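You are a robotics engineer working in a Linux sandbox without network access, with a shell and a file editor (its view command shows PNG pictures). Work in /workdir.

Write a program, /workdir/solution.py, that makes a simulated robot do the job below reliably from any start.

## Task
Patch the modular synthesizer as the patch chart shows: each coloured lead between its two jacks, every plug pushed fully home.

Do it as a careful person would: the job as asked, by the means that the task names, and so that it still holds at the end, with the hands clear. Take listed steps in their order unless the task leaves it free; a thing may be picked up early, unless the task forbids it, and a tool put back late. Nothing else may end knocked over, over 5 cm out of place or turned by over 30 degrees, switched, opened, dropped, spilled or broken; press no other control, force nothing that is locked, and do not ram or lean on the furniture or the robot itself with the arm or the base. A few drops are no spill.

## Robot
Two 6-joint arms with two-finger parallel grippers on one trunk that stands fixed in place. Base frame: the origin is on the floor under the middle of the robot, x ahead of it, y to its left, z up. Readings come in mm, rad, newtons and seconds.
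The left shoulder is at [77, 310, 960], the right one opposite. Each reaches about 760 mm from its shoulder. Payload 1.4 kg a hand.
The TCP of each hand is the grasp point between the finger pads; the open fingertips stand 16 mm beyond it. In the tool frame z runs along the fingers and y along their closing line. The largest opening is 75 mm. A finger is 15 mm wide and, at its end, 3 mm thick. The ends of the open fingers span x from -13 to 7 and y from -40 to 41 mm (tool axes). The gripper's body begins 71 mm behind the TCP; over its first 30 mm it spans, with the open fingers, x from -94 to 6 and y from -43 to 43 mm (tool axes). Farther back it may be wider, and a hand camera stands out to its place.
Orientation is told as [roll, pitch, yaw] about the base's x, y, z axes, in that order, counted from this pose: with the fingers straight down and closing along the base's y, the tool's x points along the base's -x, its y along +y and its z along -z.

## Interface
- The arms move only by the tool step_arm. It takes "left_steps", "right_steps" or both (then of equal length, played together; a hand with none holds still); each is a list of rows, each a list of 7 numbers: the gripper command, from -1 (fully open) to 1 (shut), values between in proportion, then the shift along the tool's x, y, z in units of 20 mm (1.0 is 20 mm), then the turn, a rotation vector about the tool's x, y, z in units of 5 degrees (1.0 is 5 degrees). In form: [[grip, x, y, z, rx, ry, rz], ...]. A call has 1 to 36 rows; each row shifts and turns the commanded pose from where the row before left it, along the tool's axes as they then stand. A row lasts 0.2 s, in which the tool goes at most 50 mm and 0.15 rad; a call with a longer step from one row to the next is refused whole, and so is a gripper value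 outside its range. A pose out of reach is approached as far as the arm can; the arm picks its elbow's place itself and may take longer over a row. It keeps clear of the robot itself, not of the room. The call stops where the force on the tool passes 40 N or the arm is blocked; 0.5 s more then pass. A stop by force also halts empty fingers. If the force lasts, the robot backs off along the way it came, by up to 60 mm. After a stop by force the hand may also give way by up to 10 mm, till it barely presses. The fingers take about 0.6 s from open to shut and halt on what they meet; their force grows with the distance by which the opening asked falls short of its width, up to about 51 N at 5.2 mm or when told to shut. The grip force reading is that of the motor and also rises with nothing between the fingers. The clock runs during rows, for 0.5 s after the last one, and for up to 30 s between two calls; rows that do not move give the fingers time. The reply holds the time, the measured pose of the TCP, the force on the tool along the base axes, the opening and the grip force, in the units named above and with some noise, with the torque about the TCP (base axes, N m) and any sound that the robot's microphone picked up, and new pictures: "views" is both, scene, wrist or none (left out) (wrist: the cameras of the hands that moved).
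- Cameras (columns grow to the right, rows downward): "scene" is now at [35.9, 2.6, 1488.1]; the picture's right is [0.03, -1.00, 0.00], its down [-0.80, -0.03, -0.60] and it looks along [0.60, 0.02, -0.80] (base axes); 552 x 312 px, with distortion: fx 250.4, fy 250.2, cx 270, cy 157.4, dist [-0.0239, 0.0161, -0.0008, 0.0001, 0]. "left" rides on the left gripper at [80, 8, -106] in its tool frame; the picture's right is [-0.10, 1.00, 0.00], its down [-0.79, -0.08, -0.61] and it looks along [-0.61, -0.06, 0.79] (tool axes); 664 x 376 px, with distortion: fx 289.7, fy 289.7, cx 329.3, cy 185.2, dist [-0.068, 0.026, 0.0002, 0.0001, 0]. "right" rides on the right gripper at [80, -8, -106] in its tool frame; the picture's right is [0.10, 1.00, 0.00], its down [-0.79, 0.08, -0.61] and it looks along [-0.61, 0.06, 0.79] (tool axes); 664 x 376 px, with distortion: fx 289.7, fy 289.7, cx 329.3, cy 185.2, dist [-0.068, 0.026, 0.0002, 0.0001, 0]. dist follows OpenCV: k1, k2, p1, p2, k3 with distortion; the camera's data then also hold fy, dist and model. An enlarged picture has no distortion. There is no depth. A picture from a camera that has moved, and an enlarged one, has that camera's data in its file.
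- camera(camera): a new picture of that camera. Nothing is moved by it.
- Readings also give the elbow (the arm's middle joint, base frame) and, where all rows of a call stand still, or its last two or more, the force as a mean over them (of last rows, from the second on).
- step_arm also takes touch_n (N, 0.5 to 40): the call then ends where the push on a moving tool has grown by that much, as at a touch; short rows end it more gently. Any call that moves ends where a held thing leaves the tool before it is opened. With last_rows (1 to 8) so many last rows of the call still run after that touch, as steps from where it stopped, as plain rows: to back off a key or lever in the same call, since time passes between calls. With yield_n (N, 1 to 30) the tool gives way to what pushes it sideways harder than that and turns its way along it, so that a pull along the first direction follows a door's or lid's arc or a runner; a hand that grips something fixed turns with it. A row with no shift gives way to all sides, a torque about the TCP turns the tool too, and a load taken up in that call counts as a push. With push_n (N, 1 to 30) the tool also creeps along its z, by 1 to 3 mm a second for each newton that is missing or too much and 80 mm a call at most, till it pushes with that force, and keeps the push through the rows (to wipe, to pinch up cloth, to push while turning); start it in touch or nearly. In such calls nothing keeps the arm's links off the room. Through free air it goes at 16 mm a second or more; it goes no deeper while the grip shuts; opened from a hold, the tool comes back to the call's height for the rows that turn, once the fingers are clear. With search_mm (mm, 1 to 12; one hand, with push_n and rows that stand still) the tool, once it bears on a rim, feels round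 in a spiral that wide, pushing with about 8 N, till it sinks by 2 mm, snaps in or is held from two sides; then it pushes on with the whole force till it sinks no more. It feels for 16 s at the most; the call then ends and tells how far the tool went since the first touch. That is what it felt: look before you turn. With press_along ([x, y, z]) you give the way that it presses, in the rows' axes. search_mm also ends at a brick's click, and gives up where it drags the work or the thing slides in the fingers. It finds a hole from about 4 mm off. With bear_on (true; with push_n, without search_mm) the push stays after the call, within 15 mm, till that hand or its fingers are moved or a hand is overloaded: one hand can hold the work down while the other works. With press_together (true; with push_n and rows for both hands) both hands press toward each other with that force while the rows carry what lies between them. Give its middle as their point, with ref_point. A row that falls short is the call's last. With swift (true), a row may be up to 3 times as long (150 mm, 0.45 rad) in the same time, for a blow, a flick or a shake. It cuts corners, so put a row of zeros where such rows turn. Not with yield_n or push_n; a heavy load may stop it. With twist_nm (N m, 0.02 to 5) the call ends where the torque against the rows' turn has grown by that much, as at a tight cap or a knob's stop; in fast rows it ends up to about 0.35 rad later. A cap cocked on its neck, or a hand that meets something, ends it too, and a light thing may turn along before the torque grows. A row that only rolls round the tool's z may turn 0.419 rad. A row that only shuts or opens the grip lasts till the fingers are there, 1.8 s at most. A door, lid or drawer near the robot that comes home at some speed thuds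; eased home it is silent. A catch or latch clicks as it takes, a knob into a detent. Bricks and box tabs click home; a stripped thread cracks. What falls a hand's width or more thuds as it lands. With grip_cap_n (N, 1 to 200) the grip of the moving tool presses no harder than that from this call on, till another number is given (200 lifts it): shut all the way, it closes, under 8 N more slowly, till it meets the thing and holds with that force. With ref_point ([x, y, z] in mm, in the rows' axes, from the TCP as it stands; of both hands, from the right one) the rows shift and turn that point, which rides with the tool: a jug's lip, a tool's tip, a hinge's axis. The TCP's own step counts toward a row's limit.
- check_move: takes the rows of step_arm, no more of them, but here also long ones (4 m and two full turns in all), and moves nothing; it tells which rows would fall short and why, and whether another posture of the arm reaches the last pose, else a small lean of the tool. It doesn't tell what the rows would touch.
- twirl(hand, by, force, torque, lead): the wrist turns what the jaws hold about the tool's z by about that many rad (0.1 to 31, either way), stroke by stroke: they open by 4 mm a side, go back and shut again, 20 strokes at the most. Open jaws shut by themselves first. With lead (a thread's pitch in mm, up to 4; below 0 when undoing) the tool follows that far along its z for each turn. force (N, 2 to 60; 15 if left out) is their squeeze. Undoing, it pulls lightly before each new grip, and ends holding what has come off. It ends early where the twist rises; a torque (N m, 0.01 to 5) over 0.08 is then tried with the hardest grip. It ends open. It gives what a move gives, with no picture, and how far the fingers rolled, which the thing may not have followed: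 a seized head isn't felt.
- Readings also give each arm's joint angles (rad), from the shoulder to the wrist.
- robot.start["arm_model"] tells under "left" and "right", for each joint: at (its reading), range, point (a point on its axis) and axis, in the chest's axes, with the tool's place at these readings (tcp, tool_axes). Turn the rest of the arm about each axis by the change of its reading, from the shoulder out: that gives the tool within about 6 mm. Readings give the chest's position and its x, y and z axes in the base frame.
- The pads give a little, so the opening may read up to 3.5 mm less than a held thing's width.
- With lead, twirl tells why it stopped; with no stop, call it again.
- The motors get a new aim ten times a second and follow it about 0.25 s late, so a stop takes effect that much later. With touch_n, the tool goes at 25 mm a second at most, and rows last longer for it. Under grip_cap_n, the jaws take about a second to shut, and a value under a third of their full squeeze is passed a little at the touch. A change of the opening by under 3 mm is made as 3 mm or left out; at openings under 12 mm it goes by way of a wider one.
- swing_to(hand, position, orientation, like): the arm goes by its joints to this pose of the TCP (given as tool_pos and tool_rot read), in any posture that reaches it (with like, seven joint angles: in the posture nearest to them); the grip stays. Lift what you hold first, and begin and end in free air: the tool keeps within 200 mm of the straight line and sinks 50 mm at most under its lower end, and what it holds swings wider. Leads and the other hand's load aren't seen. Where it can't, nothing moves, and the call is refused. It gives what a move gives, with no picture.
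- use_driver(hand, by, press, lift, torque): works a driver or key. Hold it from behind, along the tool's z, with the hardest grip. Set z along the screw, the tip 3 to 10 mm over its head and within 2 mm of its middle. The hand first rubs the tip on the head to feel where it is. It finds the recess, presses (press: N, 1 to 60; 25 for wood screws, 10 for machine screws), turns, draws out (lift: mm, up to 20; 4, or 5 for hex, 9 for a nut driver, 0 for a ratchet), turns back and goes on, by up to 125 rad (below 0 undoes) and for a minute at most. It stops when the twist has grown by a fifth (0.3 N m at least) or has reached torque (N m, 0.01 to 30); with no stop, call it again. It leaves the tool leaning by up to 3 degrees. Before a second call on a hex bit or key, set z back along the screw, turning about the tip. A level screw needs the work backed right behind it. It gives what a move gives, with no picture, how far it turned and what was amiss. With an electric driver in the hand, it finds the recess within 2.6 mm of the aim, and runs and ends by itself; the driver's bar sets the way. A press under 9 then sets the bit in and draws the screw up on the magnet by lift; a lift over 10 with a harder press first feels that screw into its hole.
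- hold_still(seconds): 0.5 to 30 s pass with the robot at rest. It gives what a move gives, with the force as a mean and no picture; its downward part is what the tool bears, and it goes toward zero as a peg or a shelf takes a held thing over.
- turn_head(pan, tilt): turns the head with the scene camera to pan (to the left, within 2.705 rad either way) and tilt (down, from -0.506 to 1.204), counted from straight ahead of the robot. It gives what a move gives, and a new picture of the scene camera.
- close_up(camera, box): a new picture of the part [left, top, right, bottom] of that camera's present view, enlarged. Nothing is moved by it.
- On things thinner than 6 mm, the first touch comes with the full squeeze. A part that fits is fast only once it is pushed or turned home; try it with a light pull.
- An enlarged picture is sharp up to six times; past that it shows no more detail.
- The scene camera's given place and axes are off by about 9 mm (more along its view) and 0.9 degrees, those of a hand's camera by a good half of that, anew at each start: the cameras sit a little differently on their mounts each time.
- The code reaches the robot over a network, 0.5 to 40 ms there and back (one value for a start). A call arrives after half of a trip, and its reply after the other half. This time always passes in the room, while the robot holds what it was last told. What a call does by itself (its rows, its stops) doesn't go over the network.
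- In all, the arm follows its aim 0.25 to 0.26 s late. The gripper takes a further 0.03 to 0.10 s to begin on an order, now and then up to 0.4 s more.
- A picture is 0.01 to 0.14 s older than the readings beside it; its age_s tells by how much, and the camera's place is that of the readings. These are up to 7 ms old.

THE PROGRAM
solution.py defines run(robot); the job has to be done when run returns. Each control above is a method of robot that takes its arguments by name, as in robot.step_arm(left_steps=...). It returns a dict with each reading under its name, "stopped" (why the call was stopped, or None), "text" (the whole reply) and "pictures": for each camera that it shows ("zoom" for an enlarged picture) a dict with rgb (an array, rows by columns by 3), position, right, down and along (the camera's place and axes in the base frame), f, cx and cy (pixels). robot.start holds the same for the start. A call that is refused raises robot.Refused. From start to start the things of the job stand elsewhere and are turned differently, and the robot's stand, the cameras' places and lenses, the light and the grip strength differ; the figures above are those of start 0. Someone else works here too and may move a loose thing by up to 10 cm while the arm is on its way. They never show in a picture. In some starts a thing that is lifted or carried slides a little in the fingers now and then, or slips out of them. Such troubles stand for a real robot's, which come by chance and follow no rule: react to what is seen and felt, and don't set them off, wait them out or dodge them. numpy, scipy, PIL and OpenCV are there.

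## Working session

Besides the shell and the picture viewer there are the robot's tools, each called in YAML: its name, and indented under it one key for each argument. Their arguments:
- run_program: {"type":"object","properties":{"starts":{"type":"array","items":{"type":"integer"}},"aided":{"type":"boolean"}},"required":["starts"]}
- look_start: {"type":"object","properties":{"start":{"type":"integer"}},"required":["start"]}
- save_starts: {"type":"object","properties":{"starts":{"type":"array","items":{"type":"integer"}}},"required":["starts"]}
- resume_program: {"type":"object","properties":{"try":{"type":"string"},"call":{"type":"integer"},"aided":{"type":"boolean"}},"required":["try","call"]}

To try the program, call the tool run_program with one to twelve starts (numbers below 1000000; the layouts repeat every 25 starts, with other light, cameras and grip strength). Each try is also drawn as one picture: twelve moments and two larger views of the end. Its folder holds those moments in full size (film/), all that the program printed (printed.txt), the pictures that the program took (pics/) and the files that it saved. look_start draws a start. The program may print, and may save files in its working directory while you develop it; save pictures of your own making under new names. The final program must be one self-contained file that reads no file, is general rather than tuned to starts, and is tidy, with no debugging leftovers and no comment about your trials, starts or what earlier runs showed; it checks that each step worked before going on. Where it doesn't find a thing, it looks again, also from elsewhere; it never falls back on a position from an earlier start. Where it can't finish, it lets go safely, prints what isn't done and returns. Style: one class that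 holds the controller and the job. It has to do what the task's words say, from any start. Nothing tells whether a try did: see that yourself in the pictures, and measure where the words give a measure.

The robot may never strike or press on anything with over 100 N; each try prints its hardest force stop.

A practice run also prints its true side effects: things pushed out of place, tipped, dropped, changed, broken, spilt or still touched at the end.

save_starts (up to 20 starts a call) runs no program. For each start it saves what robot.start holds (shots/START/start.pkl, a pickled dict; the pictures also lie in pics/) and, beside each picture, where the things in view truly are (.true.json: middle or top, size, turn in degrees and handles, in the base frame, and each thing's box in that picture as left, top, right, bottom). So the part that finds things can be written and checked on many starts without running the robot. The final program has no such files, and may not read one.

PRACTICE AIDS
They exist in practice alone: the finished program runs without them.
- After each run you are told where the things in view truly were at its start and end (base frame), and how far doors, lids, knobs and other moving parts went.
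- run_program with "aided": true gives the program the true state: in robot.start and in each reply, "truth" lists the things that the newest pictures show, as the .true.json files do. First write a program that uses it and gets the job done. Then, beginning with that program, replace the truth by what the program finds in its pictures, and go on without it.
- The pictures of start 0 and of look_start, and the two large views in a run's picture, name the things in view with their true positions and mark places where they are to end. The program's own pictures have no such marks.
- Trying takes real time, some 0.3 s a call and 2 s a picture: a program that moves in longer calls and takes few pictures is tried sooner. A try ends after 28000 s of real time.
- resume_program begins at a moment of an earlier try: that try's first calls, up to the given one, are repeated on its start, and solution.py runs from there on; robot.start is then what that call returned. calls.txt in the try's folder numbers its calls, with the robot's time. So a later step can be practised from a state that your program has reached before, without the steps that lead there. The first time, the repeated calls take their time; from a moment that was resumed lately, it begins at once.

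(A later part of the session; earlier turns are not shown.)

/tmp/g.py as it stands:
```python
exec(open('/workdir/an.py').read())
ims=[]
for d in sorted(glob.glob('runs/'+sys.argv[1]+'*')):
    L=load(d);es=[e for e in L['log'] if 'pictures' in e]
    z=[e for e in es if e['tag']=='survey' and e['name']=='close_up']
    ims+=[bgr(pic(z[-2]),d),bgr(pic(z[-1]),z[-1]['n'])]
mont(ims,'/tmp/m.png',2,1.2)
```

run_program:
  starts: [0,6,10,21]
  aided: true

```text
start 0: the program ran to its end; ended at 568 s after 513 calls; force stops 1, the hardest at 40 N; side effects: none; picture: runs/020_start0/film.png
truly, at the start (base frame, mm): red patch lead middle [625.0, 25.0, 752.0]; patch plug middle [710.0, 47.0, 755.0], turned -90.0 degrees; patch plug middle [710.0, 3.0, 755.0], turned -90.0 degrees; yellow patch lead middle [625.0, 115.0, 752.0]; patch plug middle [710.0, 137.0, 755.0], turned -90.0 degrees; patch plug middle [710.0, 93.0, 755.0], turned -90.0 degrees; green patch lead middle [625.0, -155.0, 752.0]; patch plug middle [710.0, -133.0, 755.0], turned -90.0 degrees; patch plug middle [710.0, -177.0, 755.0], turned -90.0 degrees; blue patch lead middle [625.0, -65.0, 752.0]; patch plug middle [710.0, -43.0, 755.0], turned -90.0 degrees; patch plug middle [710.0, -87.0, 755.0], turned -90.0 degrees; modular synthesizer middle [492.0, -20.0, 791.0], turned -90.0 degrees; synthesizer work board middle [535.0, -20.0, 744.0], turned -90.0 degrees
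truly, at the end (base frame, mm): red patch lead middle [364.0, 69.0, 777.0]; patch plug middle [448.0, 130.0, 783.0], turned 89.0 degrees; patch plug middle [399.0, -29.0, 776.0], turned 47.0 degrees; yellow patch lead middle [356.0, 76.0, 766.0]; patch plug middle [446.0, 64.0, 783.0], turned 89.0 degrees; patch plug middle [433.0, 103.0, 755.0], turned 87.0 degrees; green patch lead middle [371.0, -48.0, 769.0]; patch plug middle [444.0, -2.0, 783.0], turned 89.0 degrees; patch plug middle [442.0, -100.0, 783.0], turned 88.0 degrees; blue patch lead middle [625.0, -65.0, 752.0]; patch plug middle [711.0, -43.0, 755.0], turned -90.0 degrees; patch plug middle [711.0, -87.0, 755.0], turned -90.0 degrees
ss[-2.1  0.2 -0.7]
[492 t549]   synth by left [ 1.4  1.6 -0.4] [-0.   0.7  0.2] pin [ -0.9 -16.8  32.9] [-26.4 -16.8  32.3] hd-0 pitch-1.4 TRUE [-27.4 -17.4  27. ] hd0 tilt75 err [1.  0.7 5.3]
[494 t552]   held foot [ 5.6 -0.3  7.4] rot [-0.6 -2.2 -1.1]
[495 t552]   synth by left [ 0.1 -0.6  0.2] [ 0.   0.3 -0.1] pin [ -6.9 -13.5  25.4] [-32.4 -13.6  25.2] hd0 pitch-0.4 TRUE [-32.5 -14.6  20. ] hd0 tilt74 err [0.2 1.1 5.2]
[496 t553]    ease l tip[-20.7 -18.3  21.8] lag[-1.1  2.8 -2. ] w11.1 miss[-2.4  1.4 -0.8]
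[497 t553]   synth by left [ 0.1  0.4 -0.7] [0.1 0.7 0.1] pin [ -1.3 -18.8  29.7] [-26.8 -18.9  29.3] hd0 pitch-1.0 TRUE [-27.4 -19.4  24. ] hd0 tilt74 err [0.5 0.6 5.3]
[498 t554]    ease l tip[-20.2 -16.8  18.5] lag[-1.6  0.8 -4.6] w11.1 miss[-1.1  0.8  1.5]
[499 t554]   synth by left [1.4 1.  0.1] [-0.   0.5  0.2] pin [ -2.1 -17.9  25.8] [-27.6 -17.9  25.4] hd-0 pitch-1.0 TRUE [-28.4 -18.5  21. ] hd0 tilt75 err [0.8 0.6 4.4]
[500 t555]    ease l tip[-19.  -14.5  22.8] lag[-1.7  0.8 -6.1] w11.1 miss[-1.2 -0.8 -2.1]
[501 t555]   synth by left [1.7 1.5 0.1] [-0.   0.5  0.2] pin [ -1.2 -16.3  30.1] [-26.7 -16.2  29.6] hd-0 pitch-1.1 TRUE [-27.5 -16.4  25. ] hd0 tilt75 err [0.8 0.2 4.6]
[502 t556]    ease l tip[-19.5 -15.1  22.5] lag[-0.9  1.5 -2.8] w11.1 miss[-0.3  0.3 -1.7]
[503 t556]   synth by left [ 1.2  1.  -0.3] [-0.   0.5  0.2] pin [ -1.2 -16.2  30.1] [-26.7 -16.2  29.6] hd-0 pitch-1.1 TRUE [-27.5 -16.4  25. ] hd0 tilt75 err [0.8 0.3 4.6]
[504 t557]    ease l tip[-21.2 -15.6  19.7] lag[-0.6  1.7 -1.6] w11.1 miss[0.9 0.2 0.6]
[505 t557]   synth by left [ 0.1 -0.1 -0.5] [-0.   0.4 -0. ] pin [ -1.7 -15.8  27.6] [-27.2 -15.8  27.1] hd-0 pitch-1.1 TRUE [-27.5 -16.4  22. ] hd0 tilt75 err [0.3 0.7 5.1]
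[506 t560]  -> None
[506 t560] PUT_DOWN left
[508 t562]    jaws 24 l tip[-53.8 -15.8   2.2] lag[ 1.2 -0.2 -0.8] w23.9
[508 t562]  -> None
[513 t567] SURVEY True synth [5.4  1.84] -1.5 true (array([456.03, -17.53]), np.float64(-2.0))
    jack 0 gap 0.4 True  TRUE [-13.2 147.2  30. ] hd-1 tilt90 err [1.3 1.3 0. ]
    jack 1 gap 14.6 False  TRUE [-27.2 119.7   2. ] hd-3 tilt90 err [ 1.1 -4.2 28. ]
    jack 2 gap -0.8 True  TRUE [-12.9  81.1  30. ] hd-1 tilt90 err [2.2 1.4 0. ]
    jack 4 gap 0.5 True  TRUE [-12.6  15.1  30. ] hd-1 tilt90 err [0.6 1.4 0. ]
    jack 7 gap -1.1 True  TRUE [-11.1 -82.9  30. ] hd-2 tilt91 err [0.8 0.4 0. ]
     red [-43.3 -13.7   2. ] hd-41 pitch-0.0 TRUE [-56.6 -13.4  23. ] hd-43 tilt90 err [ 13.3  -0.2 -21. ]
stopped early

start 6: the program ran to its end; ended at 566 s after 627 calls; force stops 1, the hardest at 40 N; side effects: none; picture: runs/020_start6/film.png
truly, at the start (base frame, mm): red patch lead middle [625.0, 125.0, 752.0]; patch plug middle [710.0, 147.0, 755.0], turned -90.0 degrees; patch plug middle [710.0, 103.0, 755.0], turned -90.0 degrees; yellow patch lead middle [625.0, 215.0, 752.0]; patch plug middle [710.0, 237.0, 755.0], turned -90.0 degrees; patch plug middle [710.0, 193.0, 755.0], turned -90.0 degrees; green patch lead middle [625.0, -55.0, 752.0]; patch plug middle [710.0, -33.0, 755.0], turned -90.0 degrees; patch plug middle [710.0, -77.0, 755.0], turned -90.0 degrees; blue patch lead middle [625.0, 35.0, 752.0]; patch plug middle [710.0, 57.0, 755.0], turned -90.0 degrees; patch plug middle [710.0, 13.0, 755.0], turned -90.0 degrees; modular synthesizer middle [492.0, 80.0, 791.0], turned -90.0 degrees; synthesizer work board middle [535.0, 80.0, 744.0], turned -90.0 degrees
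truly, at the end (base frame, mm): red patch lead middle [346.0, 250.0, 761.0]; patch plug middle [411.0, 313.0, 747.0], turned -71.0 degrees; patch plug middle [442.0, 228.0, 783.0], turned -89.0 degrees; yellow patch lead middle [358.0, 176.0, 779.0]; patch plug middle [443.0, 162.0, 783.0], turned 91.0 degrees; patch plug middle [443.0, 195.0, 783.0], turned 91.0 degrees; green patch lead middle [371.0, 46.0, 777.0]; patch plug middle [444.0, 96.0, 783.0], turned 92.0 degrees; patch plug middle [445.0, -3.0, 783.0], turned 90.0 degrees; blue patch lead middle [625.0, 35.0, 752.0]; patch plug middle [711.0, 54.0, 755.0], turned -92.0 degrees; patch plug middle [711.0, 13.0, 755.0], turned -90.0 degrees; modular synthesizer middle [499.0, 80.0, 791.0], turned -89.0 degrees
4 147.2  27. ] hd0 tilt91 err [-0.7  0.5  0.9]
[607 t541]    ease l tip[-29.  148.5  24.4] lag[-1.1  1.6 -1.8] w10.9 miss[-1.  -0.7  0.9]
[608 t541]   synth by left [ 1.2  0.5 -1.3] [ 0.1 -0.  -0.6] pin [ -2.4 147.9  27.9] [-27.9 147.7  28.1] hd0 pitch0.4 TRUE [-27.4 147.2  27. ] hd0 tilt91 err [-0.4  0.5  1.1]
[609 t542]    ease l tip[-29.9 149.3  26.3] lag[-3.1  1.  -3. ] w10.9 miss[ 0.9 -0.2 -0.6]
[610 t542]   synth by left [ 1.1  0.7 -0.9] [-0.1  0.1 -0.6] pin [ -3.4 148.4  29.7] [-28.9 148.2  29.9] hd0 pitch0.5 TRUE [-28.4 148.3  29. ] hd0 tilt91 err [-0.5 -0.   0.9]
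[612 t545]  -> 7.917412462456564
[613 t546]    jaws 24 l tip[-20.6 146.5  25.8] lag[-0.2 -0.9 -0.4] w24.1
[614 t547] SEAT left 0 7.917412462456564
[616 t551]   synth by left [ 1.1 -0.  -0. ] [ 0.  -0.1 -0.7] 
[617 t552]    ease l tip[-19.2 150.3  41.6] lag[ 0.2 -0.6  2.4] w24.1 miss[ 1.1 -1.5  1.4] | r tip[25.6 88.6 77.2] lag[2.5 0.5 4.5] w0.0 miss[ 1.3 -0.1  0.8]
[618 t553]    ease l tip[-16.7 148.1  30. ] lag[2.1 0.2 3.2] w24.1 miss[-1.3  0.6 -0.9] | r tip[28.6 89.5 73.4] lag[ 2.9  2.6 10.8] w0.0 miss[-1.5 -0.9 -6.3]
[619 t554]    jaws 0 l tip[-17.2 149.   29.3] lag[1.6 1.2 2.5] w10.9
[620 t557]    stroke 29 7.9 True l tip[-14.1 150.6  30.2] lag[-2.7  1.8  1.1] w10.9[-4.7, 0.5, 0.3] | r tip[29.  89.9 73.1] lag[-0.   0.2  2.8] w0.0[-7.1, -7.0, 1.1]
    > 621 heard: snap
    > 621 stopped in row 9 (right hand): the arm was blocked (hand on something outside); the commanded pose is now the measured one
    STOPPED 621 stopped in row 9 (right hand): the arm was blocked (hand on something outside); the commanded pose is now the measured one
[621 t560]    stroke 32 4.8 False l tip[-10.9 151.3  30.4] lag[0. 0. 0.] w10.9[-2.7, -1.1, -0.6] | r tip[19.8 94.  73.5] lag[0. 0. 0.] w0.0[-7.7, -7.0, 0.2]
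[622 t560]    jaws 24 l tip[ -8.6 152.2  33.5] lag[2.1 0.8 3. ] w24.1
[622 t560]  -> None
[627 t566] SURVEY True synth [ 6.16 -0.17] 0.9 true (array([457.01,  79.27]), np.float64(1.0))
    jack 0 gap 1.3 True  TRUE [-12.4 149.   30. ] hd1 tilt91 err [-0.4 -0.5  0. ]
    jack 1 gap 0.5 True  TRUE [-12. 116.  30.] hd1 tilt90 err [-0.1 -0.5  0. ]
    jack 2 gap 0.6 True  TRUE [-12.6  83.   30. ] hd1 tilt90 err [ 0.4 -0.5  0. ]
    jack 4 gap -1.2 True  TRUE [-12.7  17.   30. ] hd2 tilt90 err [ 2.4 -0.5  0. ]
    jack 7 gap -1.3 True  TRUE [-13.4 -82.   30. ] hd0 tilt90 err [ 3.3 -0.5  0. ]
     red [-40.8 234.1  -7. ] hd17 pitch-0.0 TRUE [-41.9 234.5  -6. ] hd19 tilt84 err [ 1.1 -0.4 -1. ]
stopped early

start 10: the program ran to its end; ended at 529 s after 488 calls; force stops 0; side effects: none; picture: runs/020_start10/film.png
truly, at the start (base frame, mm): red patch lead middle [625.0, 75.0, 752.0]; patch plug middle [710.0, 97.0, 755.0], turned -90.0 degrees; patch plug middle [710.0, 53.0, 755.0], turned -90.0 degrees; yellow patch lead middle [625.0, 165.0, 752.0]; patch plug middle [710.0, 187.0, 755.0], turned -90.0 degrees; patch plug middle [710.0, 143.0, 755.0], turned -90.0 degrees; green patch lead middle [625.0, -105.0, 752.0]; patch plug middle [710.0, -83.0, 755.0], turned -90.0 degrees; patch plug middle [710.0, -127.0, 755.0], turned -90.0 degrees; blue patch lead middle [625.0, -15.0, 752.0]; patch plug middle [710.0, 7.0, 755.0], turned -90.0 degrees; patch plug middle [710.0, -37.0, 755.0], turned -90.0 degrees; modular synthesizer middle [492.0, 30.0, 791.0], turned -90.0 degrees; synthesizer work board middle [535.0, 30.0, 744.0], turned -90.0 degrees
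truly, at the end (base frame, mm): red patch lead middle [338.0, 213.0, 751.0]; patch plug middle [423.0, 183.0, 755.0], turned 91.0 degrees; patch plug middle [420.0, 261.0, 746.0], turned 106.0 degrees; yellow patch lead middle [369.0, 137.0, 778.0]; patch plug middle [453.0, 117.0, 783.0], turned 87.0 degrees; patch plug middle [455.0, 150.0, 783.0], turned 86.0 degrees; green patch lead middle [372.0, 7.0, 778.0]; patch plug middle [449.0, 51.0, 783.0], turned 87.0 degrees; patch plug middle [442.0, -48.0, 783.0], turned 86.0 degrees; blue patch lead middle [365.0, -43.0, 778.0]; patch plug middle [446.0, -15.0, 783.0], turned 87.0 degrees; patch plug middle [440.0, -80.0, 783.0], turned 86.0 degrees
510]    ease l tip[-27.2 152.5  23.6] lag[-1.6 -2.  -1.8] w11.0 miss[ 2.5 -0.7  3.1]
[470 t510]   synth by left None 
[470 t510]  -> None
[470 t510] PUT_DOWN left
[472 t512]    jaws 24 l tip[-55.4 154.2   1.8] lag[-0.6 -0.3 -1.3] w24.0
[472 t512]  -> None
[475 t515] SURVEY True synth [10.16  3.74] -3.4 true (array([460.06,  33.2 ]), np.float64(-3.0))
    jack 1 gap 0.5 True  TRUE [-11.2 116.4  30. ] hd-4 tilt90 err [-0.8 -0.9  0. ]
    jack 2 gap 1.2 True  TRUE [-11.4  83.3  30. ] hd-3 tilt90 err [-1.2 -0.8  0. ]
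    jack 4 gap 0.6 True  TRUE [-12.   17.2  30. ] hd-3 tilt90 err [-0.1 -0.7  0. ]
    jack 7 gap 1.4 True  TRUE [-13.8 -82.   30. ] hd-4 tilt90 err [ 0.9 -0.5  0. ]
    jack 6 gap 0.3 True  TRUE [-11.5 -48.9  30. ] hd-3 tilt90 err [-0.3 -0.6  0. ]
    jack 8 gap 0.7 True  TRUE [ -14.1 -114.1   30. ] hd-4 tilt90 err [ 1.9 -1.4  0. ]
     red [-54.3 225.9  -7. ] hd10 pitch-0.0 TRUE [-54.  227.3  -7. ] hd9 tilt90 err [-0.3 -1.4  0. ]
     red [-53.3 151.2   2. ] hd-2 pitch-0.0 TRUE [-54.1 152.2   2. ] hd-3 tilt90 err [ 0.8 -1.   0. ]
[475 t515] TAKE_PLUG red left [-40.0, 151.0, 18.0, -6.0, 180.0]
[477 t518]   plug [-56.7 149.9   1.8] hd0 pitch1.3 TRUE [-54.1 152.2   2. ] hd-3 tilt90 err [-2.6 -2.3 -0.2] guess off [-3.4 -0.5 -0.5]
[478 t519]    ease l tip[-63.3 149.1  14.7] lag[ 0.9 -1.2  0.9] w21.0 miss[1.3 0.7 0.9]
[479 t520]    ease l tip[-63.8 151.1   0.4] lag[-1.1 -1.6  1.9] w21.0 miss[ 1.5 -1.3 -1. ]
[480 t521]    jaws 0 l tip[-63.5 151.1   0.5] lag[-0.8 -1.6  2. ] w11.0
[480 t521]  -> True
[480 t521] START_PLUG red left 0
[482 t523]   held foot [15.8  0.   2.2] rot [0.2 1.2 0.6]
[483 t523]   synth by left None 
[483 t523]  -> None
[483 t523] PUT_DOWN left
[485 t526]    jaws 24 l tip[-54.9 146.6   2.5] lag[ 0.  -1.8 -0.6] w24.0
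[485 t526]  -> None
[488 t528] SURVEY True synth [10.19  3.75] -3.4 true (array([460.06,  33.2 ]), np.float64(-3.0))
    jack 1 gap 0.7 True  TRUE [-11.2 116.4  30. ] hd-4 tilt90 err [-1.1 -0.9  0. ]
    jack 2 gap 0.5 True  TRUE [-11.4  83.3  30. ] hd-3 tilt90 err [-0.5 -0.8  0. ]
    jack 4 gap 0.6 True  TRUE [-12.   17.2  30. ] hd-3 tilt90 err [-0.1 -0.7  0. ]
    jack 7 gap 0.5 True  TRUE [-13.8 -82.   30. ] hd-4 tilt90 err [ 1.7 -0.5  0. ]
    jack 6 gap 0.3 True  TRUE [-11.5 -48.9  30. ] hd-3 tilt90 err [-0.3 -0.6  0. ]
    jack 8 gap 0.6 True  TRUE [ -14.1 -114.1   30. ] hd-4 tilt90 err [ 2.  -1.4  0. ]
     red [-42.1 148.4   2. ] hd10 pitch-0.0 TRUE [-44.8 147.7   2. ] hd1 tilt90 err [2.7 0.8 0. ]
stopped early

start 21: the program ran to its end; ended at 533 s after 477 calls; force stops 0; side effects: none; picture: runs/020_start21/film.png
truly, at the start (base frame, mm): red patch lead middle [625.0, -75.0, 752.0]; patch plug middle [710.0, -53.0, 755.0], turned -90.0 degrees; patch plug middle [710.0, -97.0, 755.0], turned -90.0 degrees; yellow patch lead middle [625.0, 15.0, 752.0]; patch plug middle [710.0, 37.0, 755.0], turned -90.0 degrees; patch plug middle [710.0, -7.0, 755.0], turned -90.0 degrees; green patch lead middle [625.0, -255.0, 752.0]; patch plug middle [710.0, -233.0, 755.0], turned -90.0 degrees; patch plug middle [710.0, -277.0, 755.0], turned -90.0 degrees; blue patch lead middle [625.0, -165.0, 752.0]; patch plug middle [710.0, -143.0, 755.0], turned -90.0 degrees; patch plug middle [710.0, -187.0, 755.0], turned -90.0 degrees; modular synthesizer middle [492.0, -120.0, 791.0], turned -90.0 degrees; synthesizer work board middle [535.0, -120.0, 744.0], turned -90.0 degrees
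truly, at the end (base frame, mm): red patch lead middle [625.0, -75.0, 752.0]; patch plug middle [711.0, -53.0, 755.0], turned -90.0 degrees; patch plug middle [711.0, -97.0, 755.0], turned -90.0 degrees; yellow patch lead middle [364.0, -17.0, 779.0]; patch plug middle [449.0, -36.0, 783.0], turned 89.0 degrees; patch plug middle [450.0, -3.0, 783.0], turned 88.0 degrees; green patch lead middle [378.0, -151.0, 766.0]; patch plug middle [447.0, -102.0, 783.0], turned 89.0 degrees; patch plug middle [445.0, -201.0, 782.0], turned 88.0 degrees; blue patch lead middle [358.0, -230.0, 774.0]; patch plug middle [406.0, -163.0, 759.0], turned 133.0 degrees; patch plug middle [444.0, -234.0, 783.0], turned 88.0 degrees; modular synthesizer middle [501.0, -120.0, 791.0], turned -91.0 degrees
.2] hd-0 pitch0.1 TRUE [-39.1 -49.4  26. ] hd-1 tilt73 err [5.7 0.1 3.2]
[457 t510]    ease r tip[-37.7 -50.1  21.4] lag[-1.7  0.3 -0.1] w11.2 miss[-0.1  1.2 -0. ]
[458 t510]   synth by right [ 0.  -1.3 -0.7] [ 0.1  0.1 -0.1] pin [ -4.1 -48.8  30. ] [-29.6 -48.8  30.1] hd0 pitch0.2 TRUE [-34.2 -48.3  27. ] hd0 tilt73 err [ 4.6 -0.5  3.1]
[460 t513]   held foot [20.7 -0.8  8. ] rot [ 0.2 -0.7 -2. ]
[461 t513]   synth by right [-0.3  0.5 -0.6] [ 0.1 -0.2  0.1] pin [ -0.2 -51.1  31.6] [-25.6 -50.7  30.7] hd-1 pitch-2.1 TRUE [-32.1 -50.3  28. ] hd-1 tilt73 err [ 6.5 -0.4  2.7]
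[462 t514]    ease r tip[-43.5 -50.8  22. ] lag[-1.5 -3.2 -2.4] w11.2 miss[ 1.5  1.7 -0.4]
[463 t514]   synth by right None 
[463 t514]  -> None
[463 t514] PUT_DOWN right
[465 t516]    jaws 24 r tip[-53.3 -47.3   5.8] lag[1.7 0.1 2.8] w24.1
[465 t516]  -> None
[468 t519] SURVEY True synth [8.66 1.12] -1.5 true (array([ 459.01, -119.27]), np.float64(-1.0))
    jack 1 gap 1.0 True  TRUE [-11.  116.1  30. ] hd-2 tilt90 err [-1.5 -0.6  0. ]
    jack 2 gap -1.1 True  TRUE [-11.5  83.1  30. ] hd-1 tilt90 err [ 1.  -0.6  0. ]
    jack 4 gap 0.2 True  TRUE [-12.3  17.1  30. ] hd-1 tilt90 err [ 0.6 -0.6  0. ]
    jack 7 gap -1.2 True  TRUE [-12.6 -82.   30. ] hd-2 tilt91 err [ 2.2 -0.5  0. ]
    jack 8 gap -1.3 True  TRUE [ -13. -115.   30.] hd-2 tilt90 err [ 2.8 -0.5  0. ]
     blue [-44.5 -45.3   2. ] hd49 pitch-0.0 TRUE [-49.2 -44.6   6. ] hd40 tilt73 err [ 4.7 -0.7 -4. ]
[468 t519] LAY_LEAD blue right [-71.0, -78.0, -3.0, 78.0, 21.0] 32 57.0 False
[468 t519]   spot (-95.0, np.float64(-60.0))
[470 t524]   cable [ 0.46 -0.2  -0.  ]
[471 t525]    ease r tip[-66.9 -77.4  18.9] lag[ 4.9  0.1 11.1] w32.0 miss[-3.3 -0.6 -7.6]
[472 t526]    ease r tip[-66.8 -75.8   5. ] lag[ 9.2  2.9 22.6] w31.6 miss[ -3.6  -2.1 -11.7]
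[473 t528]    jaws 0 r tip[-79.9 -74.3   1.9] lag[-3.1  4.3 19.5] w0.0
[474 t529]    jaws 22 r tip[-78.4 -74.    3.9] lag[-1.6  4.5 21.5] w22.1
[474 t529]  -> None
[477 t533] SURVEY True synth [8.65 1.14] -1.5 true (array([ 459.01, -119.27]), np.float64(-1.0))
    jack 1 gap 1.0 True  TRUE [-11.  116.1  30. ] hd-2 tilt90 err [-1.5 -0.6  0. ]
    jack 2 gap -1.3 True  TRUE [-11.5  83.1  30. ] hd-1 tilt90 err [ 1.2 -0.6  0. ]
    jack 4 gap -1.3 True  TRUE [-12.3  17.1  30. ] hd-1 tilt90 err [ 2.1 -0.6  0. ]
    jack 7 gap -1.1 True  TRUE [-12.6 -82.   29. ] hd-2 tilt91 err [ 2.2 -0.5  1. ]
    jack 8 gap -1.1 True  TRUE [ -13. -115.   30.] hd-2 tilt91 err [ 2.6 -0.5  0. ]
stopped early
```

```bash
cd /workdir && python3 /tmp/g.py 020 && cat > /tmp/t.py <<'E'
import sys,re,glob
for d in sorted(glob.glob('/workdir/runs/'+sys.argv[1]+'*')):
    print('==',d);out=[]
    for l in open(d+'/printed.txt'):
        l=l.rstrip()
        m=re.match(r'\[(\d+) t(\d+)\] +(.*)',l)
        if m:
            n,t,x=m.groups()
            if re.match('LAY_LEAD|TAKE_PLUG|SEAT',x): out.append(f'\n{n} t{t} {x[:75]}')
            elif x.startswith('START_PLUG'): out.append(' START '+x.split()[-1])
            elif x.startswith('held None'): out.append(' heldNone')
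            elif x.startswith('held'): out.append(' h')
            elif x.startswith('ease'): out.append('.')
            elif x.startswith('stroke'): out.append(' S%s/%s'%(x.split()[1][:2],x.split()[2]))
            elif 'None' in x and not x.startswith('->'): out.append(' '+x[:22]+'!')
            elif x.startswith('->') and 'None' not in x: out.append(' '+x[:8])
            elif x.startswith('PUT'): out.append(' PUT')
            elif x.startswith('SURVEY False'): out.append(' SURVEYFAIL')
        elif l.startswith('    >'): out.append(' <'+re.sub(r'stopped in row|the commanded.*|the arm was|\(hand on.*|\(the read.*','',l[6:])[:60]+'>')
        elif not l.startswith('    '): out.append('\n'+l[:200])
    print(''.join(out))
E
python3 /tmp/t.py 020
```

```text
== /workdir/runs/020_start0

22 t17 LAY_LEAD yellow left [205.0, 156.0, -2.0, -30.0, 36.0] 32 77.0 False..
33 t39 TAKE_PLUG yellow left [-49.0, 171.0, 18.0, -0.0, 180.0].. -> True START 2 h...... -> 9.357
57 t59 SEAT left 2 9.357964946207652.. S23/9.4 S26/3.1 <65 heard: snap> S29/2.5
69 t80 TAKE_PLUG yellow left [-60.0, 245.0, 9.0, 60.0, 180.0].. -> True START 1 h... h...... -> 15.90
102 t106 SEAT left 1 15.907514012419986..
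111 t118 SEAT left 1 17.314624006662086..
120 t130 SEAT left 1 17.214184275117418..
129 t141 SEAT left 1 16.61940184300454..
138 t152 SEAT left 1 17.320905307692158..
147 t164 SEAT left 1 17.297456935100342..
156 t176 SEAT left 1 17.413741538229658..
165 t187 SEAT left 1 17.333221968114344..
174 t199 SEAT left 1 17.399500646936474..
183 t210 SEAT left 1 17.362772456352104..
192 t222 SEAT left 1 17.138847238834217..
201 t233 SEAT left 1 17.210976416894425..
210 t245 LAY_LEAD green right [215.0, -156.0, -2.0, 30.0, 42.0] 42 67.0 False..
221 t267 TAKE_PLUG green right [-49.0, -169.0, 18.0, -0.0, 180.0].. -> True START 7 h.. -> 7.913
237 t284 SEAT right 7 7.913841060369432.. <243 heard: snap> S29/7.9
247 t299 TAKE_PLUG green right [-59.0, -244.0, 9.0, -54.0, 180.0].. -> True START 4 h...... h.... -> 8.461
282 t326 SEAT right 4 8.461542812585426.. <288 heard: snap> S29/8.5
292 t341 LAY_LEAD red left [203.0, 66.0, -1.0, -54.0, 48.0] 54 77.0 False..
303 t364 TAKE_PLUG red left [-46.0, 172.0, 18.0, -0.0, 180.0].. -> True START 0 h.. h... -> 7.238
328 t387 SEAT left 0 7.238226269872417.. <334 heard: snap> S29/7.2
338 t402 TAKE_PLUG red left [-52.0, 242.0, 9.0, 36.0, 180.0].. -> True START 5 h. synth by left None! PUT
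353 t420 LAY_LEAD red left [-69.0, 58.0, -2.0, -54.0, 27.0] 32 67.0 False cable None!
359 t428 LAY_LEAD red left [-62.0, 52.0, -2.0, -36.0, 27.0] 32 57.0 False..
368 t441 TAKE_PLUG red left [-36.0, 28.0, 18.0, -42.0, 180.0].. -> False PUT
376 t453 TAKE_PLUG red left [-37.0, 28.0, 18.0, -42.0, 180.0].. -> False PUT
384 t464 LAY_LEAD red left [-83.0, 84.0, -3.0, -78.0, 24.0] 32 77.0 False cable None!
390 t473 LAY_LEAD red left [-77.0, 66.0, -3.0, -66.0, 24.0] 32 57.0 False cable None!
396 t482 LAY_LEAD red left [-86.0, 93.0, -3.0, -72.0, 24.0] 32 87.0 False..
405 t495 TAKE_PLUG red left [-46.0, 39.0, 18.0, -42.0, 180.0]... <411  1 (left hand): the force on the tool passed its limit a> -> True START 5 h... h.... h... h...... h.... h...... h.... h..... PUT
stopped early
== /workdir/runs/020_start10

22 t18 LAY_LEAD green right [210.0, -156.0, -2.0, 30.0, 33.0] 42 67.0 False..
33 t41 TAKE_PLUG green right [-36.0, -171.0, 18.0, -0.0, 180.0].. -> True START 7 h... -> 7.636
51 t58 SEAT right 7 7.636955274759847.. <57 heard: snap> S23/7.6
61 t72 TAKE_PLUG green right [-51.0, -244.0, 9.0, -54.0, 180.0].. -> True START 4 h..... h.... h...... h...... h..... h... -> 7.456
146 t127 SEAT right 4 7.456085819381316.. <152 heard: snap> S23/7.5
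156 t142 LAY_LEAD yellow left [211.0, 157.0, -2.0, -30.0, 36.0] 42 67.0 False..
167 t164 TAKE_PLUG yellow left [-41.0, 170.0, 18.0, -0.0, 180.0].. -> True START 2 h... -> 7.915
185 t181 SEAT left 2 7.915052864997369.. <191 heard: snap> S23/7.9
195 t195 TAKE_PLUG yellow left [-52.0, 246.0, 9.0, 54.0, 180.0] plug None! -> False PUT
202 t204 TAKE_PLUG yellow left [-51.0, 245.0, 9.0, 54.0, 180.0] plug None! -> False PUT
209 t213 LAY_LEAD yellow left [-93.0, 191.0, -3.0, 48.0, 24.0] 32 67.0 False..
220 t230 TAKE_PLUG yellow left [-25.0, 144.0, 18.0, 6.0, 180.0].. -> True START 1 h..... h.. h synth by left None! PUT
253 t256 TAKE_PLUG yellow left [-17.0, 120.0, 18.0, -0.0, 180.0].. -> True START 1 h. -> 10.09
267 t271 SEAT left 1 10.099131356161477.. S23/10.1 S26/3.8 S29/3.3 <276 heard: snap> S32/2.7
280 t297 LAY_LEAD blue right [221.0, -64.0, -2.0, 54.0, 45.0] 54 57.0 False..
291 t321 TAKE_PLUG blue right [-39.0, -167.0, 18.0, -0.0, 180.0].. -> True START 8 h... -> 10.05
309 t338 SEAT right 8 10.053279549690403.. S29/10.1 S32/3.6 S35/3.4
321 t360 SEAT right 8 4.65256024997251.. <327 heard: snap> S29/4.7
331 t375 LAY_LEAD blue right [-100.0, -198.0, -3.0, -36.0, 24.0] 32 67.0 False..
342 t391 TAKE_PLUG blue right [-28.0, -186.0, 18.0, -18.0, 180.0].. -> True START 6 h..... h... h..... h...... h... -> 8.931
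410 t437 SEAT right 6 8.931289707154509.. <416 heard: snap> S29/8.9
420 t451 LAY_LEAD red left [219.0, 68.0, -2.0, -54.0, 45.0] 54 57.0 False..
431 t475 TAKE_PLUG red left [-40.0, 171.0, 18.0, -0.0, 180.0].. -> True START 0 h.. h. synth by left None! PUT
453 t495 TAKE_PLUG red left [-38.0, 151.0, 18.0, 6.0, 180.0].. -> True START 0 h. h.. synth by left None! PUT
475 t515 TAKE_PLUG red left [-40.0, 151.0, 18.0, -6.0, 180.0].. -> True START 0 h synth by left None! PUT
stopped early
== /workdir/runs/020_start21

22 t19 LAY_LEAD green right [214.0, -156.0, -2.0, 30.0, 36.0] 42 67.0 False..
33 t40 TAKE_PLUG green right [-47.0, -173.0, 18.0, -0.0, 180.0].. -> True START 7 h.. -> 14.13
49 t56 SEAT right 7 14.138797578382672..
58 t67 TAKE_PLUG green right [-9.0, -80.0, 18.0, 12.0, 180.0].. -> True START 7 h. -> 6.089
72 t82 SEAT right 7 6.089205297462263.. <78 heard: snap> S23/6.1
82 t98 TAKE_PLUG green right [-59.0, -245.0, 9.0, -54.0, 180.0].. -> True START 4 h... h... -> 11.12
109 t121 SEAT right 4 11.121334101926692.. S23/11.1 S26/5.7 S29/5.6 <118 heard: snap> S32/5.5
122 t147 LAY_LEAD yellow left [209.0, 156.0, -2.0, -30.0, 42.0] 42 67.0 False..
133 t170 TAKE_PLUG yellow right [-40.0, 168.0, 18.0, -0.0, 180.0].. -> True START 2 h.. -> 6.945
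149 t187 SEAT right 2 6.945567634810615.. <155 heard: snap> S29/6.9
159 t202 TAKE_PLUG yellow right [-52.0, 244.0, 9.0, 54.0, 180.0]... -> True START 1 h.. -> 9.253
178 t223 SEAT left 1 10.634714352016431.. S29/10.6 S32/3.1 <186 heard: snap> S35/-2.7
190 t245 LAY_LEAD blue right [220.0, -59.0, -2.0, 54.0, 45.0] 54 57.0 False..
201 t268 TAKE_PLUG blue right [-44.0, -172.0, 18.0, -0.0, 180.0].. -> True START 8 h.. h... h. h. h.... h. h...... h.... PUT
280 t325 TAKE_PLUG blue right [-37.0, -119.0, 18.0, -0.0, 180.0].. -> True START 8 h.. h... h...... h...... h.. -> 6.842
342 t367 SEAT right 8 6.842273709604456.. <348  8 (left hand):  blocked > S29/6.8 <349  9 (left hand):  blocked > S32/5.0 <350  9 (left hand):  blocked > S35/4.8
356 t388 SEAT right 8 6.044233167714481.. <362  10 (left hand):  blocked > S29/6.0 <363  9 (left hand):  blocked > S32/5.9 <364  9 (left hand):  blocked > S35/5.9
370 t409 SEAT right 8 4.999397067740631.. <376 heard: snap> <376  9 (left hand):  blocked > S29/5.0
382 t426 TAKE_PLUG blue right [-52.0, -245.0, 9.0, -48.0, 180.0].. -> True START 6 h...... synth by right None! PUT
407 t447 LAY_LEAD blue right [-72.0, -97.0, -3.0, 66.0, 24.0] 32 77.0 False cable None!
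413 t454 LAY_LEAD blue right [-68.0, -87.0, -2.0, 60.0, 27.0] 32 67.0 False cable None!
419 t463 LAY_LEAD blue right [-76.0, -106.0, -3.0, 72.0, 24.0] 32 87.0 False cable None!
425 t471 LAY_LEAD blue right [-80.0, -115.0, -3.0, 60.0, 24.0] 32 97.0 False cable None!
431 t479 LAY_LEAD blue right [-84.0, -124.0, -3.0, 54.0, 24.0] 32 107.0 False cable None!
437 t486 LAY_LEAD blue right [-64.0, -79.0, -2.0, 42.0, 27.0] 32 57.0 False..
446 t498 TAKE_PLUG blue right [-54.0, -27.0, 18.0, 60.0, 180.0].. -> True START 6 h.. h. synth by right None! PUT
468 t519 LAY_LEAD blue right [-71.0, -78.0, -3.0, 78.0, 21.0] 32 57.0 False..
stopped early
== /workdir/runs/020_start6

22 t18 LAY_LEAD yellow left [210.0, 156.0, -2.0, -30.0, 27.0] 42 67.0 False..
33 t40 TAKE_PLUG yellow left [-30.0, 171.0, 18.0, -0.0, 180.0]... -> True START 2 h.. -> 7.466
50 t55 SEAT left 2 7.466531593180685.. S23/7.5 S26/4.7 S29/4.4
62 t78 SEAT left 2 2.714896138706308.. <68 heard: snap> S23/2.7
72 t93 TAKE_PLUG yellow left [-47.0, 243.0, 9.0, 54.0, 180.0]... -> True START 1 h.. h...... h...... h..... h...... h..... h..... h...... -> 8.926
188 t161 SEAT left 1 8.926098762745834.. S23/8.9 S26/5.1 S29/5.1 <197 heard: snap> S32/4.6
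201 t187 LAY_LEAD green right [213.0, -156.0, -2.0, 30.0, 42.0] 42 67.0 False..
212 t210 TAKE_PLUG green right [-42.0, -168.0, 18.0, -0.0, 180.0].. -> True START 7 h.. h.... -> 10.32
239 t233 SEAT right 7 10.328195860175297..
248 t244 TAKE_PLUG green right [-10.0, -72.0, 18.0, 12.0, 180.0].. -> True START 7 h... h...... h.... h h... h.... h...... h...... PUT
347 t308 TAKE_PLUG green right [-36.0, -77.0, 18.0, 18.0, 180.0].. -> True START 7 h.. h...... h...... h..... h..... h...... h...... h.. PUT
458 t378 TAKE_PLUG green right [-35.0, -83.0, 18.0, 12.0, 180.0].. -> True START 7 h... -> 5.197
476 t395 SEAT right 7 5.1973404944295485.. S29/5.2 <483 heard: snap> S32/2.7
487 t413 TAKE_PLUG green left [-71.0, -242.0, 9.0, -60.0, 180.0].. -> True START 4 h...... h...... -> 10.17
526 t443 SEAT left 4 10.1734826502062.. S29/10.2 S32/5.4 <534  13 (left hand): the force on the tool passed its limit > S35/5.3
540 t466 SEAT left 4 1.1441192666166558.. <546 heard: snap> S29/1.1
550 t482 LAY_LEAD red left [219.0, 61.0, -2.0, -54.0, 36.0] 54 57.0 False cable None!
556 t491 LAY_LEAD red left [217.0, 16.0, -2.0, -54.0, 39.0] 54 57.0 False..
567 t514 TAKE_PLUG red left [-18.0, 173.0, 18.0, -0.0, 180.0].. -> True START 0 h.. h... h..... h... -> 7.917
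614 t547 SEAT left 0 7.917412462456564.. S29/7.9 <621 heard: snap> <621  9 (right hand):  blocked > S32/4.8
stopped early
```

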